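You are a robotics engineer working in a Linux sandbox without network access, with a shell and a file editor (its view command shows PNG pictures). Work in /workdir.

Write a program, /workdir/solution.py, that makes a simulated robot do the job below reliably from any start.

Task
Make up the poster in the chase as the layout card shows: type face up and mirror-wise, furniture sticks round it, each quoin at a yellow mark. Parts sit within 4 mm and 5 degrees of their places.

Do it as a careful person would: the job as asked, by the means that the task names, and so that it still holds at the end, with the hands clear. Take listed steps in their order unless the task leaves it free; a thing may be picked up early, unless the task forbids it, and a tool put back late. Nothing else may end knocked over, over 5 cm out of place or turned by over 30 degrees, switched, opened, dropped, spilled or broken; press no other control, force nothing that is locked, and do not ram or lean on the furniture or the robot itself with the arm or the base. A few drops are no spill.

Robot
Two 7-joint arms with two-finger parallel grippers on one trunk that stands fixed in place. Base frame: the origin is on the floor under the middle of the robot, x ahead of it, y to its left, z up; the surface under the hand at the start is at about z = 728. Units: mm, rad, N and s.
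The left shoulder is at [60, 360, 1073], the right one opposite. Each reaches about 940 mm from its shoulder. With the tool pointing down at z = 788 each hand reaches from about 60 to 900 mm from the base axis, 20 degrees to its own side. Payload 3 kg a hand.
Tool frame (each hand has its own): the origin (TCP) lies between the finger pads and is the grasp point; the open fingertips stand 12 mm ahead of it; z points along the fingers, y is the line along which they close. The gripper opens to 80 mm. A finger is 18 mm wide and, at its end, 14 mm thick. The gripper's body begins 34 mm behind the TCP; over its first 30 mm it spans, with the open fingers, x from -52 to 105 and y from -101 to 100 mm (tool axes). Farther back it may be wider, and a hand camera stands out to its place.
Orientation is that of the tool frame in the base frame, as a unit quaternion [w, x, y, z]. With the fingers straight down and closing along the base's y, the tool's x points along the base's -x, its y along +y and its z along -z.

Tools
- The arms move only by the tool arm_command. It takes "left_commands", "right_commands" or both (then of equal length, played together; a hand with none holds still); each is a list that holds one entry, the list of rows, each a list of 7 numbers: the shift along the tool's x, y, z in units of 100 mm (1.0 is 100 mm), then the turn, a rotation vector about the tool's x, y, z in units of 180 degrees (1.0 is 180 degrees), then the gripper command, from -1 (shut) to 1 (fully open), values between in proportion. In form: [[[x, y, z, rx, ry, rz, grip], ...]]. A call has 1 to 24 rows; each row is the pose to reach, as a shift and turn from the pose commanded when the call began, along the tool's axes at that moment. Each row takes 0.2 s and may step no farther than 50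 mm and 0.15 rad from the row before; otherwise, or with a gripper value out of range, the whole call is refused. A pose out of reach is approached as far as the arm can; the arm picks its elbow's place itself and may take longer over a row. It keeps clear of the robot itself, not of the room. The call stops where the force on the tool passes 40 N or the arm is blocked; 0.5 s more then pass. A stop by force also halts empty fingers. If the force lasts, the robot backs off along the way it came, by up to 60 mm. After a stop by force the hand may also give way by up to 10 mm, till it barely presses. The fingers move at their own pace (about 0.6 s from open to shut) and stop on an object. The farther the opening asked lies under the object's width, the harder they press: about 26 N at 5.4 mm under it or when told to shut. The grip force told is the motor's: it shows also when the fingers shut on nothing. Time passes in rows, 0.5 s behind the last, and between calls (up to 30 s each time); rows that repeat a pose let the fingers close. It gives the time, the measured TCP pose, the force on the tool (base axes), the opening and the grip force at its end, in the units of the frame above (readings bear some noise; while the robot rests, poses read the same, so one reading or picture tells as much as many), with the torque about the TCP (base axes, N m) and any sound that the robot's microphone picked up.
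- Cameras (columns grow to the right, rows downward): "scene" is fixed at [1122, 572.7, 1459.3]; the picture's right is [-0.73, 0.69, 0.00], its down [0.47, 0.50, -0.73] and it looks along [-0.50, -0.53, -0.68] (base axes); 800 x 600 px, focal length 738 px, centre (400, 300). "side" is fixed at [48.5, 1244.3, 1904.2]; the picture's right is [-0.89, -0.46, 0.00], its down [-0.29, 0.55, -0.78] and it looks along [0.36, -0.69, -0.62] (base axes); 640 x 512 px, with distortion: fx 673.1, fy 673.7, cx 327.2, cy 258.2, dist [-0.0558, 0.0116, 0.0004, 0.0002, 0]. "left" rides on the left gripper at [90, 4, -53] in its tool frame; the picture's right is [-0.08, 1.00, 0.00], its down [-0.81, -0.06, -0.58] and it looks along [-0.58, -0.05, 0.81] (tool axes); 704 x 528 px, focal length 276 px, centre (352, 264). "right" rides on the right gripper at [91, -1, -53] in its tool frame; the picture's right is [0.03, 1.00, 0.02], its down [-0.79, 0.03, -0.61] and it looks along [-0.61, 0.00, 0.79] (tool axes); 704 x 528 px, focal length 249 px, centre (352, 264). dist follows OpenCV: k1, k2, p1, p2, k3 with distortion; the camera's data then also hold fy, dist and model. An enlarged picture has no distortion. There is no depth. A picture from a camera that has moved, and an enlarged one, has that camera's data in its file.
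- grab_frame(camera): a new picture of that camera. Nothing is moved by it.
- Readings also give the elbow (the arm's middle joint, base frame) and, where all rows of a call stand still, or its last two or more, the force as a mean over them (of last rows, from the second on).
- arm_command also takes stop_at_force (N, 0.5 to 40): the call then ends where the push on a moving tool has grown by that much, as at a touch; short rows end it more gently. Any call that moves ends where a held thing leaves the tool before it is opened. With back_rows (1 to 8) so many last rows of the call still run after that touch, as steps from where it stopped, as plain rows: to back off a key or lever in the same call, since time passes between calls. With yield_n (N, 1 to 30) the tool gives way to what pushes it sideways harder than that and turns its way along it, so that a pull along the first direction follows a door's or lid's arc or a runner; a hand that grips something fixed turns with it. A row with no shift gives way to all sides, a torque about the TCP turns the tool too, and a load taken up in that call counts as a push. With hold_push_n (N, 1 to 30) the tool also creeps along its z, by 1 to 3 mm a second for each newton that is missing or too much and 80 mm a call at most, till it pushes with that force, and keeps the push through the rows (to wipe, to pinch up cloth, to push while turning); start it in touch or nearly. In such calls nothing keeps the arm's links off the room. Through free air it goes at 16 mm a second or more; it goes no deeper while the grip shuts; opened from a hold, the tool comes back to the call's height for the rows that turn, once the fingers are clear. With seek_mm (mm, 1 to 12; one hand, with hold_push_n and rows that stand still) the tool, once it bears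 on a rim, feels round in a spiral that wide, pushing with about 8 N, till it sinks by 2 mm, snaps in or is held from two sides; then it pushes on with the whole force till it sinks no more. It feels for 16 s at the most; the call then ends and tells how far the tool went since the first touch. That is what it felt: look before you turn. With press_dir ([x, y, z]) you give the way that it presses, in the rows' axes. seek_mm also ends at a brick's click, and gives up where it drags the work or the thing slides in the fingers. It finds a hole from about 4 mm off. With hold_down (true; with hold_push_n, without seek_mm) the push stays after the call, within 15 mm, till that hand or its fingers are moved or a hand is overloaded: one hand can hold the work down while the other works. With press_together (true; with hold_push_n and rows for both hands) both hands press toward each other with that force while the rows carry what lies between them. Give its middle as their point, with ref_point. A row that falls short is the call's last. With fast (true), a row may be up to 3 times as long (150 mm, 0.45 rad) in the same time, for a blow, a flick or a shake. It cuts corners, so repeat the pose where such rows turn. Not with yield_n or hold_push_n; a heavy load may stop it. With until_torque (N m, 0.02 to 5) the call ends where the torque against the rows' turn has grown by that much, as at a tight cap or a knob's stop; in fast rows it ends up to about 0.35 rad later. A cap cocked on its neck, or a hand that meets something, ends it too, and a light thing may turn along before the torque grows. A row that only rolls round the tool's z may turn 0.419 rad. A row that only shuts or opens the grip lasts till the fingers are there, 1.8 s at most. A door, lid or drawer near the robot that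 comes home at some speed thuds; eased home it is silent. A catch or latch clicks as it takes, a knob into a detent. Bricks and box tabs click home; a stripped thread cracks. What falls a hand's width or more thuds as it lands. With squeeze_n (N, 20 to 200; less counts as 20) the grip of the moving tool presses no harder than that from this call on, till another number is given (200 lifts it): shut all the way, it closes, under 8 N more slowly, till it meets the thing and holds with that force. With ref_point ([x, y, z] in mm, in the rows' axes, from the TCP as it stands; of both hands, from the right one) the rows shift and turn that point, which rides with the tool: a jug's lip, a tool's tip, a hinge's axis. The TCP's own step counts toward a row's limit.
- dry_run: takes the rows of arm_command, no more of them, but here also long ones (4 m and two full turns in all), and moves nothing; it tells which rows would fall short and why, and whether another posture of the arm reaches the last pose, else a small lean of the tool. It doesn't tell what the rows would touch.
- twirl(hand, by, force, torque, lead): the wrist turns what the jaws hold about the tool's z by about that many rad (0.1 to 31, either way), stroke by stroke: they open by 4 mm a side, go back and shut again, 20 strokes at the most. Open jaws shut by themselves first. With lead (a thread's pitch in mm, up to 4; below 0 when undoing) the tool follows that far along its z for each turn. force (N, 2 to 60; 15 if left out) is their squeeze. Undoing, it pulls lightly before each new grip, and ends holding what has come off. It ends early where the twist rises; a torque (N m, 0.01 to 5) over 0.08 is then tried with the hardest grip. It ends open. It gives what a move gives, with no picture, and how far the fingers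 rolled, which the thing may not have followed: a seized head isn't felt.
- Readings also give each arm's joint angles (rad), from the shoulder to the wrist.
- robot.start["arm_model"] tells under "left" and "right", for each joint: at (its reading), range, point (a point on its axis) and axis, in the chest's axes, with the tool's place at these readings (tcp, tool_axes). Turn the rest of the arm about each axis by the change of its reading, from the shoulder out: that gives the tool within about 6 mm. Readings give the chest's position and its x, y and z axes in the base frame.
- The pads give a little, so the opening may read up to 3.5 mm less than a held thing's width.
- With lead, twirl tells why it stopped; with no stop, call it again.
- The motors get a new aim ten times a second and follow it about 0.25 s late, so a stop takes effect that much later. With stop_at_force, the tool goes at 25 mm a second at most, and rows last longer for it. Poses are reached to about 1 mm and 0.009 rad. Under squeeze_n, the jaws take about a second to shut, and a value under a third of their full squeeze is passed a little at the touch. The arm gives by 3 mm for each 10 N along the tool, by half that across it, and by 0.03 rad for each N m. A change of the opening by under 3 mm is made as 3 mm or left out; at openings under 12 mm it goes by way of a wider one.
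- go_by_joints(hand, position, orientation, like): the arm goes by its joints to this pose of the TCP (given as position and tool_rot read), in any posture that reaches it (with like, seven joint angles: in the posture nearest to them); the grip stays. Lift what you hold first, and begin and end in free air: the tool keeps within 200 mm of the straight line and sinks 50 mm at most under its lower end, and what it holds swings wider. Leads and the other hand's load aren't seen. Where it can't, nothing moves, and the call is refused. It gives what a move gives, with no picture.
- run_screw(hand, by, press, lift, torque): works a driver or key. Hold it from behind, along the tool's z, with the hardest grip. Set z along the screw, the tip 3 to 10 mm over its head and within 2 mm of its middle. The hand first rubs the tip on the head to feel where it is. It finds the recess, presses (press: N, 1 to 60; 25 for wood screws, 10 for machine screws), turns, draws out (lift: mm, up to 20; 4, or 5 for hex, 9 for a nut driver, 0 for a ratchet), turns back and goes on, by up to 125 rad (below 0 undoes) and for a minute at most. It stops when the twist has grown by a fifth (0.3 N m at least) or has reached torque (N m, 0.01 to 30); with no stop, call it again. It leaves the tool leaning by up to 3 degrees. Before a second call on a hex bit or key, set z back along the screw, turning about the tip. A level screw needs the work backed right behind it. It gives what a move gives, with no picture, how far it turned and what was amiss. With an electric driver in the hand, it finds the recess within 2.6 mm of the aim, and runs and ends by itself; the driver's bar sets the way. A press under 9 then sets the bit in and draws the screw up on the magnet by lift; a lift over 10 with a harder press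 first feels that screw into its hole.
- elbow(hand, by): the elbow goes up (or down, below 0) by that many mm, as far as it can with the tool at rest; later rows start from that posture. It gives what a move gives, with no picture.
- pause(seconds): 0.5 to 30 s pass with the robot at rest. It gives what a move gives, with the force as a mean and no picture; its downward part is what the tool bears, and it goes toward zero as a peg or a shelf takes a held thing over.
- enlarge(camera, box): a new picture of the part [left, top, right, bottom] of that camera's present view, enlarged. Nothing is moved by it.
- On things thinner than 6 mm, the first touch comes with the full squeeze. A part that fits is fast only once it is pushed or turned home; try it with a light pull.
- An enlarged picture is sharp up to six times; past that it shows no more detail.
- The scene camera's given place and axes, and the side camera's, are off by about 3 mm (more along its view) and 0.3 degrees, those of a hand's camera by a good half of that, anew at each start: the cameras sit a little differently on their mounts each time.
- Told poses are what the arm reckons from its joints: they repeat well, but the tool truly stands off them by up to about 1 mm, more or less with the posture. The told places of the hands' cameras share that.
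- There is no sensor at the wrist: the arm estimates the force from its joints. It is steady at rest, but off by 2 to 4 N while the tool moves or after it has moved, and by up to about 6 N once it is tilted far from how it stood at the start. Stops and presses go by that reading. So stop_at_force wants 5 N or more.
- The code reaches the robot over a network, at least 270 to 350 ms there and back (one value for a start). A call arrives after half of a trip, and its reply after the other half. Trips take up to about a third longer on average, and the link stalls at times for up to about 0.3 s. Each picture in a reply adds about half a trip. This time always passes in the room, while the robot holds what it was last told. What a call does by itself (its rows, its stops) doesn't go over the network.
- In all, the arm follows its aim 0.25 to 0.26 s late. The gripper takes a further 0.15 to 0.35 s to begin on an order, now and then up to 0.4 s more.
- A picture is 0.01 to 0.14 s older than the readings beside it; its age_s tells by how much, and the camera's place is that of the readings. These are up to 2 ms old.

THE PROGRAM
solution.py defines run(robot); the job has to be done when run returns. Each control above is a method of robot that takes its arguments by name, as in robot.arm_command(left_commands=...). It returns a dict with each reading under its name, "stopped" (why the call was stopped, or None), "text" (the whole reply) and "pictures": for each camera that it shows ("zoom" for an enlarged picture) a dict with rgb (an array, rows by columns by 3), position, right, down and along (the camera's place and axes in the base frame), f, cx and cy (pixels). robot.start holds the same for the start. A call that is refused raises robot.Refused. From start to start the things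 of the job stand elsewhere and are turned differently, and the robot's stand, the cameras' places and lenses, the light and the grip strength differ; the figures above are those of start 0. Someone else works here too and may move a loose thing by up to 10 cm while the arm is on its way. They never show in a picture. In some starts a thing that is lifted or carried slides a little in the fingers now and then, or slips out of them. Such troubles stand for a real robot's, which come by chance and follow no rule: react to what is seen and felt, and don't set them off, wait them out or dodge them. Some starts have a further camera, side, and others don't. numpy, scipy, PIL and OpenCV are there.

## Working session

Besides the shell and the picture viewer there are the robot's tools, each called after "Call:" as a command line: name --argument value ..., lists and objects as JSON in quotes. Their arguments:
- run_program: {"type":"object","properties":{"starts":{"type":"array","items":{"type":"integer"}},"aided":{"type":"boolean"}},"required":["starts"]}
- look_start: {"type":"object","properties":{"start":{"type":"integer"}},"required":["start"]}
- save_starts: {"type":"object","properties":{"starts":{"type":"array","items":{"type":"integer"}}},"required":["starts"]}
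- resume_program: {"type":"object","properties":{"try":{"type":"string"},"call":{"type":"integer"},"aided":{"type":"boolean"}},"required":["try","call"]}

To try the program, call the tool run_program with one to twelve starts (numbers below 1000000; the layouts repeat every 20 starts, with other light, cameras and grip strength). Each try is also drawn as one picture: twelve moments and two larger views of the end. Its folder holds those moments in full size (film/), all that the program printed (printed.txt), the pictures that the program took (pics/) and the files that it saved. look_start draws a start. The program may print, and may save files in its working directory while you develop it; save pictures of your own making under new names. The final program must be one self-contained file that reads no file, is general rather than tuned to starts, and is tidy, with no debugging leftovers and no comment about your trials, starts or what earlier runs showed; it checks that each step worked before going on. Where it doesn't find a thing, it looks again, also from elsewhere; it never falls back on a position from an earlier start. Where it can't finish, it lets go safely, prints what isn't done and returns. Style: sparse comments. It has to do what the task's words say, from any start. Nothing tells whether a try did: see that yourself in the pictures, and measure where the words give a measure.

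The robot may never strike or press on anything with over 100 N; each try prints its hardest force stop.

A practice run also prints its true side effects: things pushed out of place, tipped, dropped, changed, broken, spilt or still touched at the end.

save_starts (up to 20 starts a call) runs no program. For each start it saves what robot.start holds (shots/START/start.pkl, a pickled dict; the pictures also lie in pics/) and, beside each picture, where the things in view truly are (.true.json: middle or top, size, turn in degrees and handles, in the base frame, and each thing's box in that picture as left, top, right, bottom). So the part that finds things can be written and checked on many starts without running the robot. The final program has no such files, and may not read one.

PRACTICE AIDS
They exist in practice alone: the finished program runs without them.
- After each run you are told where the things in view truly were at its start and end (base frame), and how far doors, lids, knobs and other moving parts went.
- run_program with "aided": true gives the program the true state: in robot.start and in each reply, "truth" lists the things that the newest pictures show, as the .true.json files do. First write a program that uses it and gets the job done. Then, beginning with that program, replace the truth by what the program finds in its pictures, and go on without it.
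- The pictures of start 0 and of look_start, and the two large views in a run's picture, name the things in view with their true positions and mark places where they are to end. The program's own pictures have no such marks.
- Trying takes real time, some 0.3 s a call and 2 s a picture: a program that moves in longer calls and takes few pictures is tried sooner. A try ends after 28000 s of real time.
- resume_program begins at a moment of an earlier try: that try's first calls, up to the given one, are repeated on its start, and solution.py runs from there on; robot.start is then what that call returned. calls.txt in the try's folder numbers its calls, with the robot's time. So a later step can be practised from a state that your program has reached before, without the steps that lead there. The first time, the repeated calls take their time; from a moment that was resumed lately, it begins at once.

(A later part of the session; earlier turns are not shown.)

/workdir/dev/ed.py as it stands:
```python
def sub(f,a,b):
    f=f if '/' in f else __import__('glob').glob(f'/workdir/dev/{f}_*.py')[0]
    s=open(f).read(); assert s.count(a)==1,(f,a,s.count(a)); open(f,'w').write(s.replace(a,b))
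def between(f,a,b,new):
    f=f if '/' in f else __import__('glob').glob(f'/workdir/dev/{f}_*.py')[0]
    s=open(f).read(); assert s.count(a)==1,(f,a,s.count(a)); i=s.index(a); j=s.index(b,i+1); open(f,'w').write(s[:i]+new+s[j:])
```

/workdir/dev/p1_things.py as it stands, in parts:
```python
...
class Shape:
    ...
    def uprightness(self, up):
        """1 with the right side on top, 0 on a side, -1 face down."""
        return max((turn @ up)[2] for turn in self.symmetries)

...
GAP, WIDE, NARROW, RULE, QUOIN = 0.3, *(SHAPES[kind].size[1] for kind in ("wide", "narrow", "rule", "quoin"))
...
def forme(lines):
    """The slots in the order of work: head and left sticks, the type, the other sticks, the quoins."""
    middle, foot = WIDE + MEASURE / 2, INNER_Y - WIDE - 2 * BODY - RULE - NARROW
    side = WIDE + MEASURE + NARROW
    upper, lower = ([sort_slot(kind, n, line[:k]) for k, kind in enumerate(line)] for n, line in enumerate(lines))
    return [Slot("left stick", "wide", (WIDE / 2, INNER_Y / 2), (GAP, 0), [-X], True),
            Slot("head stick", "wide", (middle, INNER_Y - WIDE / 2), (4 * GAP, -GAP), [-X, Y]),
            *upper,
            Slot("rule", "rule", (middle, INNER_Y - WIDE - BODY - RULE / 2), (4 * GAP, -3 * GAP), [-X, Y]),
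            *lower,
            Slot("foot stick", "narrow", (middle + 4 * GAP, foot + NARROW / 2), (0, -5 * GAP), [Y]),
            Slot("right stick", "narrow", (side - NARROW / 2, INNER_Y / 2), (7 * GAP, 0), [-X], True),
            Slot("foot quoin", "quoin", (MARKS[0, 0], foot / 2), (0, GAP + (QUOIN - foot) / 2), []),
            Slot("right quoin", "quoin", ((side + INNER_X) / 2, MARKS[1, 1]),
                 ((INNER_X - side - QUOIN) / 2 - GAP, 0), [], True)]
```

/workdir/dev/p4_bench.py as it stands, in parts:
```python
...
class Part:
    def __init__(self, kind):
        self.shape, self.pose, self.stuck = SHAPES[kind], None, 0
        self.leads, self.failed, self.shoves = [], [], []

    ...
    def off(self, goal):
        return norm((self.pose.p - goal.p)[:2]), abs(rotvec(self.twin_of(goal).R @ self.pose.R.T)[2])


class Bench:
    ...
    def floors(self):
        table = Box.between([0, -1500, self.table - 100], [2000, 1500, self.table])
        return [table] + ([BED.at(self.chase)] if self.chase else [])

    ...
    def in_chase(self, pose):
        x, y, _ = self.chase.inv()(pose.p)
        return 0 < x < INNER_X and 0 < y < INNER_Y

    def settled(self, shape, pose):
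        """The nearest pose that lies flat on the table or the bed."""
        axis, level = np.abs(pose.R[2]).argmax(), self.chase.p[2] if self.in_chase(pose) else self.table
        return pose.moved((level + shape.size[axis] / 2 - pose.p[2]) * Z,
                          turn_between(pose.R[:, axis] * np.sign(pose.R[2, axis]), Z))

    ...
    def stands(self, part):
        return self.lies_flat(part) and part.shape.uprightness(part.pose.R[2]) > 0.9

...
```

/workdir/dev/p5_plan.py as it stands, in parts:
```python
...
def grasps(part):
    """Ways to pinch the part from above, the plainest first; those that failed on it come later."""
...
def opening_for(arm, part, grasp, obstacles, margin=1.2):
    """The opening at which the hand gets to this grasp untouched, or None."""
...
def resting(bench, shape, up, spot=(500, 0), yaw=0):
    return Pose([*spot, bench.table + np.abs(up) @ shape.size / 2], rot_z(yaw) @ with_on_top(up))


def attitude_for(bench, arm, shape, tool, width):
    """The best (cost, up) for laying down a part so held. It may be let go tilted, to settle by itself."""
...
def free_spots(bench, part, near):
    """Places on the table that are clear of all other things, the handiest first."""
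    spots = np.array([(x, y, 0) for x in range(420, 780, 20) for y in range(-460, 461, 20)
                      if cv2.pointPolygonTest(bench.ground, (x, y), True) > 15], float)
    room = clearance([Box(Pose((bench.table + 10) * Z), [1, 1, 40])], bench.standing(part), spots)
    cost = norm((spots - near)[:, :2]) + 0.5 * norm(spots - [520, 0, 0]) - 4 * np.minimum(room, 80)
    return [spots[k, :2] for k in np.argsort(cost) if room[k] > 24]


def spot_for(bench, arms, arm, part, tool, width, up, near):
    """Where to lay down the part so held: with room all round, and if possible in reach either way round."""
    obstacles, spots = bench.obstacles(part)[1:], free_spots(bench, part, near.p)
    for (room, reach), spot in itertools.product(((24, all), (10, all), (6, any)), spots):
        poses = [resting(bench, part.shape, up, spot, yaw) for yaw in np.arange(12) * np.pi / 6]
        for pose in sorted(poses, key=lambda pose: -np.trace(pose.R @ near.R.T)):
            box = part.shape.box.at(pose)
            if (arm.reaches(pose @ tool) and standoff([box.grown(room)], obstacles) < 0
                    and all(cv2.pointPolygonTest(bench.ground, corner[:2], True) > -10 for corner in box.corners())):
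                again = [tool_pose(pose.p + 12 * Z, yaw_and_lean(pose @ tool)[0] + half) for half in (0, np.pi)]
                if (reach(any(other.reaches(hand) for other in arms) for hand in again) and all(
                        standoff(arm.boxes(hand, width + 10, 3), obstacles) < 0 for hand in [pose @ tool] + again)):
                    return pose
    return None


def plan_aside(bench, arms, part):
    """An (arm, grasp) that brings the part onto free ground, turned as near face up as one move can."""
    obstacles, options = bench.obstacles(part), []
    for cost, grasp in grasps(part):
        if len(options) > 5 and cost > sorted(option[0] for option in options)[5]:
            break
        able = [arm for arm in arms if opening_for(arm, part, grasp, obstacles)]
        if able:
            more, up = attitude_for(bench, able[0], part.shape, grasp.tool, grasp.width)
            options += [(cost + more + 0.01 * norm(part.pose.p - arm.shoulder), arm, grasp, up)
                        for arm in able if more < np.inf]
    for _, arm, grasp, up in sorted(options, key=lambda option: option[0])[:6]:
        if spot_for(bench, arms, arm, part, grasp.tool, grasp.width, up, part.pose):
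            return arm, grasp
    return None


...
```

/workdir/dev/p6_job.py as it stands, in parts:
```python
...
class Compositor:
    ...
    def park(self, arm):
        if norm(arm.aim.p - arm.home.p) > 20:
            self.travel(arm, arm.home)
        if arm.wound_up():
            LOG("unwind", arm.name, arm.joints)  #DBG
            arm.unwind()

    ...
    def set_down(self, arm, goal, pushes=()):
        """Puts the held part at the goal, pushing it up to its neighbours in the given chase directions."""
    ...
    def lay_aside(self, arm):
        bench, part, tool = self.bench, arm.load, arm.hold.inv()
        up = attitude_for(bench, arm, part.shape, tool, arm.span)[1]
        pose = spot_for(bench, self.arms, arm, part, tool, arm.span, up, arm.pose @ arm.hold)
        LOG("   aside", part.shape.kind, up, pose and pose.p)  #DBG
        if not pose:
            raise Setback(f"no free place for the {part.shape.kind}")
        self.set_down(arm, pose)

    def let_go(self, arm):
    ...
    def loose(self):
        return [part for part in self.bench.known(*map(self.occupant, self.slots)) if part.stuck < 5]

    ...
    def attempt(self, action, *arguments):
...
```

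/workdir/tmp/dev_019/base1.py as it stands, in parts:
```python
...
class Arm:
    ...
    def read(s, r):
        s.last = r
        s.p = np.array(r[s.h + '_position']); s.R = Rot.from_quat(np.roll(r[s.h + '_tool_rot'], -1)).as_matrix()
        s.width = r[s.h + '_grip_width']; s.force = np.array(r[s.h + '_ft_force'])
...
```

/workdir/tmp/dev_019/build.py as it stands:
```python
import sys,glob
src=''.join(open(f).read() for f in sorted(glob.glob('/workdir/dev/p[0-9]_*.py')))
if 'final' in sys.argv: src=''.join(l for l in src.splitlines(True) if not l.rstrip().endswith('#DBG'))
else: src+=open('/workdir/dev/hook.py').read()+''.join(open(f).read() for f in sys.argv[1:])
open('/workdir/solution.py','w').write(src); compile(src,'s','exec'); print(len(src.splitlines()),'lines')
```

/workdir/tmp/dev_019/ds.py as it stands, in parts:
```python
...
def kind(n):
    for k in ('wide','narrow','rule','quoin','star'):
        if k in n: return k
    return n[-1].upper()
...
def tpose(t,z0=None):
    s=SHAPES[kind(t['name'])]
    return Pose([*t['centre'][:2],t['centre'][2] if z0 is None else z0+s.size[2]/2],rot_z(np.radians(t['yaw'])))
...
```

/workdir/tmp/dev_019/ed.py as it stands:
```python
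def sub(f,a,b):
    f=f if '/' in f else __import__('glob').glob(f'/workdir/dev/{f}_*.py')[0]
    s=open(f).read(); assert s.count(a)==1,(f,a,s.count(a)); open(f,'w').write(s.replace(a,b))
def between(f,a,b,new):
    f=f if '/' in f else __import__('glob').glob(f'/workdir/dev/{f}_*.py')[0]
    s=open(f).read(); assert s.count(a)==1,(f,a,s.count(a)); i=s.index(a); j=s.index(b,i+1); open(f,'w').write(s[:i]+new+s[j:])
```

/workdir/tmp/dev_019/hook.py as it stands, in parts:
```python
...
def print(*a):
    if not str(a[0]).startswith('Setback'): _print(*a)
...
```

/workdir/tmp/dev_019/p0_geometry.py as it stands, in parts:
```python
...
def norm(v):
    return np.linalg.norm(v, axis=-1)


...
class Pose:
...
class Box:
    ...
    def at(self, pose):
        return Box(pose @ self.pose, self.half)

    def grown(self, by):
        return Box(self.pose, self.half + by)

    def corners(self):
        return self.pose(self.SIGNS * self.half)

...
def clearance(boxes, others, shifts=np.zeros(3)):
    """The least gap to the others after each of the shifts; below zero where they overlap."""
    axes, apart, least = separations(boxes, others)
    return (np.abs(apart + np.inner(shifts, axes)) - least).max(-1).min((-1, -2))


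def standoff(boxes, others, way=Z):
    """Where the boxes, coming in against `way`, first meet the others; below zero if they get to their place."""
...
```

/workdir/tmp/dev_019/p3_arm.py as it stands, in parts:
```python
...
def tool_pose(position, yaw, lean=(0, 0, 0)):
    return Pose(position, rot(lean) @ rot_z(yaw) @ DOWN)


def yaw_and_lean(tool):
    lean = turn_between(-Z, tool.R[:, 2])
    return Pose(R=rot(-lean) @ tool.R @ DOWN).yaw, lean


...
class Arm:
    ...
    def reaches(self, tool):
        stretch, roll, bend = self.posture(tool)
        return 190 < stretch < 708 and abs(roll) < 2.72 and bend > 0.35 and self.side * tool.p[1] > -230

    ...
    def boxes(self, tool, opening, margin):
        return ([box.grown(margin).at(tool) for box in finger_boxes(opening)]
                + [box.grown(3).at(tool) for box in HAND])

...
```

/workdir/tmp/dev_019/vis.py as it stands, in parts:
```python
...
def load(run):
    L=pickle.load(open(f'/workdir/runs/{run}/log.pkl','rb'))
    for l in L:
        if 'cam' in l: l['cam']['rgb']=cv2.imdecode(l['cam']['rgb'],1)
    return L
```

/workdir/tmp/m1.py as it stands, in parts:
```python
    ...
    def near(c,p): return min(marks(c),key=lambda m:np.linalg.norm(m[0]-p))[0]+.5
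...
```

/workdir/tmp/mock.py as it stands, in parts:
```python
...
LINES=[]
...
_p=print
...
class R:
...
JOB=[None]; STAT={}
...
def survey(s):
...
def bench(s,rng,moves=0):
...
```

```bash
cd /workdir && cat > tmp/m3.py <<'E'
exec(open('tmp/mock.py').read().split("if __name__")[0])
out=[]
for s in eval(sys.argv[1]):
    rng=np.random.default_rng(s); b=bench(s%20,rng); LINES.clear(); job=JOB[0]=Compositor(R); job.bench=b; job.survey()
    for a in job.arms: job.park(a)
    K=rng.choice(['quoin','quoin','quoin','I','A','star','P']); p=[q for q in b.parts if q.shape.kind==K][0]
    for sl in job.slots:
        if sl.shape is p.shape: break
        [q for q in job.loose() if q.shape is sl.shape][0].pose=b.chase@sl.place
    up=[Y,-Y,-Z,X,-X][rng.integers(3 if K=='quoin' else 5)]
    while 1:
        q=resting(b,p.shape,up,(rng.uniform(420,750),rng.uniform(-300,400)),rng.uniform(0,6.3))
        if 4<clearance([p.shape.box.at(q)],b.obstacles(p)[1:])<60 and not b.in_chase(q): p.pose=q; break
    t0=time.time(); h=[]
    for k in range(6):
        if b.stands(p): break
        ok=job.attempt(job.rearrange,p)
        for a in job.arms:
            if a.load: job.attempt(job.lay_aside,a)
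        if not p.pose: h.append('X '+LINES[-1][:40]); break
        h.append('%.0f'%p.shape.uprightness(p.pose.R[2]))
    _p(s,K,up.astype(int),' '.join(h),'%.0fs'%(time.time()-t0),[l[:30] for l in LINES if l.startswith('LIMIT')][:1] or '',flush=True)
E
(python3 tmp/m3.py "range(0,20)" > tmp/m2a.txt 2>&1 & python3 tmp/m3.py "range(20,40)" > tmp/m2b.txt 2>&1; wait); cat tmp/m2a.txt tmp/m2b.txt > tmp/m3_old.txt
python3 - <<'E'
exec(open('/workdir/dev/ed.py').read())
sub('p1',"(0, -5 * GAP), [Y]),","(0, -5 * GAP), [-X, Y]),")
between('p5',"def spot_for(","def plan_aside(",'''def righting_grasps(bench, arm, part):
    """The grasps with which a toppled part can be laid down again a quarter turn nearer to face up."""
    limit = 300 * (0.5 - part.shape.uprightness(part.pose.R[2]))
    return [grasp for _, grasp in grasps(part)
            if limit > 0 and attitude_for(bench, arm, part.shape, grasp.tool, grasp.width)[0] < limit]


def spot_for(bench, arms, arm, part, tool, width, up, near):
    """Where to lay down the part so held: with room all round, and if possible where it is easy to take up again."""
    def handy(pose, hands):
        laid.pose = bench.settled(part.shape, pose)
        onward = (opening_for(other, laid, grasp, widened) for grasp in righting for other in arms)
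        return all(any(other.reaches(hand) for other in arms) for hand in hands) and (not righting or any(onward))

    obstacles, spots, laid = bench.obstacles(part)[1:], free_spots(bench, part, near.p), Part(part.shape.kind)
    laid.pose = bench.settled(part.shape, resting(bench, part.shape, up))
    righting, widened = righting_grasps(bench, arm, laid), bench.floors()[:1] + [box.grown(5) for box in obstacles]
    for room, spot in itertools.product((24, 10, 6), spots):
        poses = [resting(bench, part.shape, up, spot, yaw) for yaw in np.arange(12) * np.pi / 6]
        for pose in sorted(poses, key=lambda pose: -np.trace(pose.R @ near.R.T)):
            box = part.shape.box.at(pose)
            if (arm.reaches(pose @ tool) and standoff([box.grown(room)], obstacles) < 0
                    and all(cv2.pointPolygonTest(bench.ground, corner[:2], True) > -10 for corner in box.corners())):
                again = [tool_pose(pose.p + 12 * Z, yaw_and_lean(pose @ tool)[0] + half) for half in (0, np.pi)]
                if (all(standoff(arm.boxes(hand, width + 10, 3), obstacles) < 0 for hand in [pose @ tool] + again)
                        and (room < 10 or handy(pose, again))):
                    return pose
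    return None


''')
E
(python3 tmp/m3.py "range(0,20)" > tmp/m2a.txt 2>&1 & python3 tmp/m3.py "range(20,40)" > tmp/m2b.txt 2>&1; wait); cat tmp/m2a.txt tmp/m2b.txt | cut -d']' -f2- | paste tmp/m3_old.txt - | expand -t 70
```

```text
0 I [1 0 0] 1 2s                                                       1 2s 
1 quoin [0 1 0] 1 1s                                                   1 1s 
2 I [-1  0  0] 0 0 1 5s                                                0 1 6s 
3 I [-1  0  0] 1 2s                                                    1 2s 
4 I [ 0  0 -1] -0 1 6s                                                 -0 1 9s 
5 star [1 0 0] 1 3s                                                    1 3s 
6 star [1 0 0] 1 3s                                                    1 3s 
7 I [0 1 0] 1 2s                                                       1 2s 
8 A [1 0 0] 1 3s                                                       1 3s 
9 quoin [ 0  0 -1] -0 1 3s                                             -0 1 5s 
10 quoin [ 0  0 -1] -0 1 3s                                            -0 1 5s 
11 star [ 0  0 -1] -0 1 4s ['LIMIT left 295 0.00 0.24 [433.']          -0 1 7s ['LIMIT left 295 0.00 0.24 [433.']
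12 quoin [ 0 -1  0] 0 1 2s                                             0 1 4s 
13 P [-1  0  0] 1 2s                                                   1 2s 
14 quoin [ 0 -1  0] 1 2s                                               1 2s 
15 A [ 0 -1  0] 1 2s                                                   1 2s 
16 quoin [ 0  0 -1] -0 1 3s                                            -0 1 5s 
17 quoin [ 0 -1  0] 0 1 3s                                             0 1 4s 
18 star [1 0 0] 1 3s                                                   1 3s 
19 P [0 1 0] 1 3s                                                      1 2s 
20 quoin [ 0 -1  0] 0 1 2s                                             0 1 4s 
21 quoin [ 0  0 -1] -0 1 4s                                            -0 1 6s 
22 P [ 0  0 -1] -0 1 5s ['LIMIT right 367 0.79 0.30 [ 55']             -0 1 8s ['LIMIT right 367 0.79 0.30 [ 55']
23 quoin [ 0  0 -1] -0 0 0 0 0 0 8s                                    -0 1 5s 
24 A [-1  0  0] 1 3s                                                   1 3s 
25 I [ 0  0 -1] -0 1 6s                                                -0 1 8s 
26 P [1 0 0] 1 3s                                                      1 3s 
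27 quoin [ 0 -1  0] 1 2s                                               1 2s 
28 quoin [ 0  0 -1] -0 1 5s                                            -0 1 7s 
29 quoin [ 0 -1  0] 1 2s                                               1 2s 
30 A [ 0  0 -1] -0 1 4s                                                -0 1 7s 
31 quoin [0 1 0] 1 1s                                                  1 1s 
32 quoin [ 0  0 -1] -0 1 4s                                            -0 1 6s 
33 quoin [ 0  0 -1] -0 1 2s                                            -0 1 4s 
34 quoin [ 0 -1  0] 1 1s                                               1 1s 
35 quoin [ 0 -1  0] 1 2s                                               1 2s 
36 P [ 0  0 -1] -0 1 6s                                                -0 1 8s 
37 P [ 0 -1  0] 1 3s                                                   1 3s 
38 A [1 0 0] 1 3s                                                      1 3s 
39 P [-1  0  0] 1 2s                                                   1 2s 
```

```bash
cd /workdir && python3 - <<'E'
exec(open('/workdir/dev/ed.py').read())
sub('p4',"self.leads, self.failed, self.shoves = [], [], []","self.leads, self.failed, self.shoves, self.spots = [], [], [], []")
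sub('p5',"""    return [spots[k, :2] for k in np.argsort(cost)""","""    cost += sum(200 * (norm(spots[:, :2] - used) < 50) for used in part.spots)
    return [spots[k, :2] for k in np.argsort(cost)""")
sub('p6',"""        self.set_down(arm, pose)
""","""        part.spots.append(pose.p[:2])
        self.set_down(arm, pose)
""")
E
ls runs/026_start67; ls tmp/*.py | tr '\n' ' '; cat tmp/lg.sh
cat > tmp/ev.py <<'E'
exec(open('dev/ds.py').read())
S=forme([['T','N','I','R','P'],['star','E','L','A','S']])
for d in sorted(glob.glob('runs/'+sys.argv[1]+'_*')):
    C,L,end=pickle.load(open(d+'/log.pkl','rb')); ch=Pose(*end['chase']); E=[]
    for t in C[-1][2]['truth']:
        p=Part(kind(t['name'])); p.pose=tpose(t)
        e=min((*p.off(ch@s.place),s.name) for s in S if s.shape is p.shape); E.append((*e,min(t['tilt'],180-t['tilt']) if p.shape.kind in('wide','narrow') else t['tilt']))
    w=max(E); ch_=[s.split()[1][:4]+':'+s.split("'")[1].split()[-1] for lv,n,s in L if s.startswith('CHORE') and s.split()[1] not in('fill','inspect')]
    print(d[5:],len(C),len(E),'worst %.1f %s, %.1f deg, tilt %d'%(w[0],w[2],57.3*max(e[1] for e in E),max(e[3] for e in E)),L[-1][2][:40],' '.join(ch_)[:200])
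E
python3 tmp/ev.py 026; python3 dev/build.py
```

```text
calls.txt
film
film.png
log.pkl
pics
printed.txt
solution.py
tmp/a1.py tmp/a2.py tmp/a3.py tmp/c1.py tmp/c2.py tmp/c3.py tmp/dragtest.py tmp/e1.py tmp/e2.py tmp/e3.py tmp/e4.py tmp/e5.py tmp/e6.py tmp/e7.py tmp/e8.py tmp/ed1.py tmp/f_drop.py tmp/f_drop2.py tmp/f_exp.py tmp/f_exp2.py tmp/f_off.py tmp/h1.py tmp/h2.py tmp/h3.py tmp/h4.py tmp/h5.py tmp/j.py tmp/j2.py tmp/m1.py tmp/m2.py tmp/m3.py tmp/mock.py tmp/p6_old.py tmp/q1.py tmp/q2.py tmp/q3.py tmp/q4.py tmp/q5.py tmp/r1.py tmp/s1.py tmp/s2.py tmp/s3.py tmp/s4.py tmp/sl.py tmp/t1.py tmp/t2.py tmp/t3.py tmp/t4.py tmp/t5.py tmp/t6.py tmp/t7.py tmp/t8.py tmp/tr.py tmp/tr2.py tmp/truth.py tmp/v.py for d in runs/$1_start*; do python3 dev/log.py $(basename $d) 1 | grep -v "play.*changed by\|calibrated\|CHORE inspect\|refresh.*\]$\|open \[\]\|^  File\|^    [~a-z]\|^ *~\|^$\|SETBACK stopped" | cut -c1-${2:-110}; done
026_start66 380 16 worst 1.7 sort E, 0.2 deg, tilt 0 open [] lay_:right
026_start67 425 16 worst 1.3 sort P, 0.6 deg, tilt 0 open [] nudg:stick nudg:stick nudg:stick
026_start68 402 16 worst 1.6 right stick, 0.9 deg, tilt 0 open [] hunt:T hunt:narrow
026_start69 381 16 worst 1.5 right stick, 0.7 deg, tilt 0 open [] nudg:stick
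026_start70 405 16 worst 2.1 sort S, 0.7 deg, tilt 0 open [] hunt:wide hunt:wide
026_start75 404 16 worst 1.7 left stick, 0.6 deg, tilt 0 open [] lay_:right hunt:L
026_start77 901 16 worst 118.0 foot quoin, 6.1 deg, tilt 90 CRASH Traceback (most recent call last): hunt:wide hunt:I hunt:P hunt:P hunt:A hunt:quoin lay_:left nudg:stick lay_:left nudg:stick lay_:left lay_:left lay_:left lay_:left lay_:left lay_:left lay_:left lay_:left lay_:left lay_:left lay_:left
026_start78 390 16 worst 1.5 sort E, 0.3 deg, tilt 0 open [] hunt:star nudg:star
1782 lines
```

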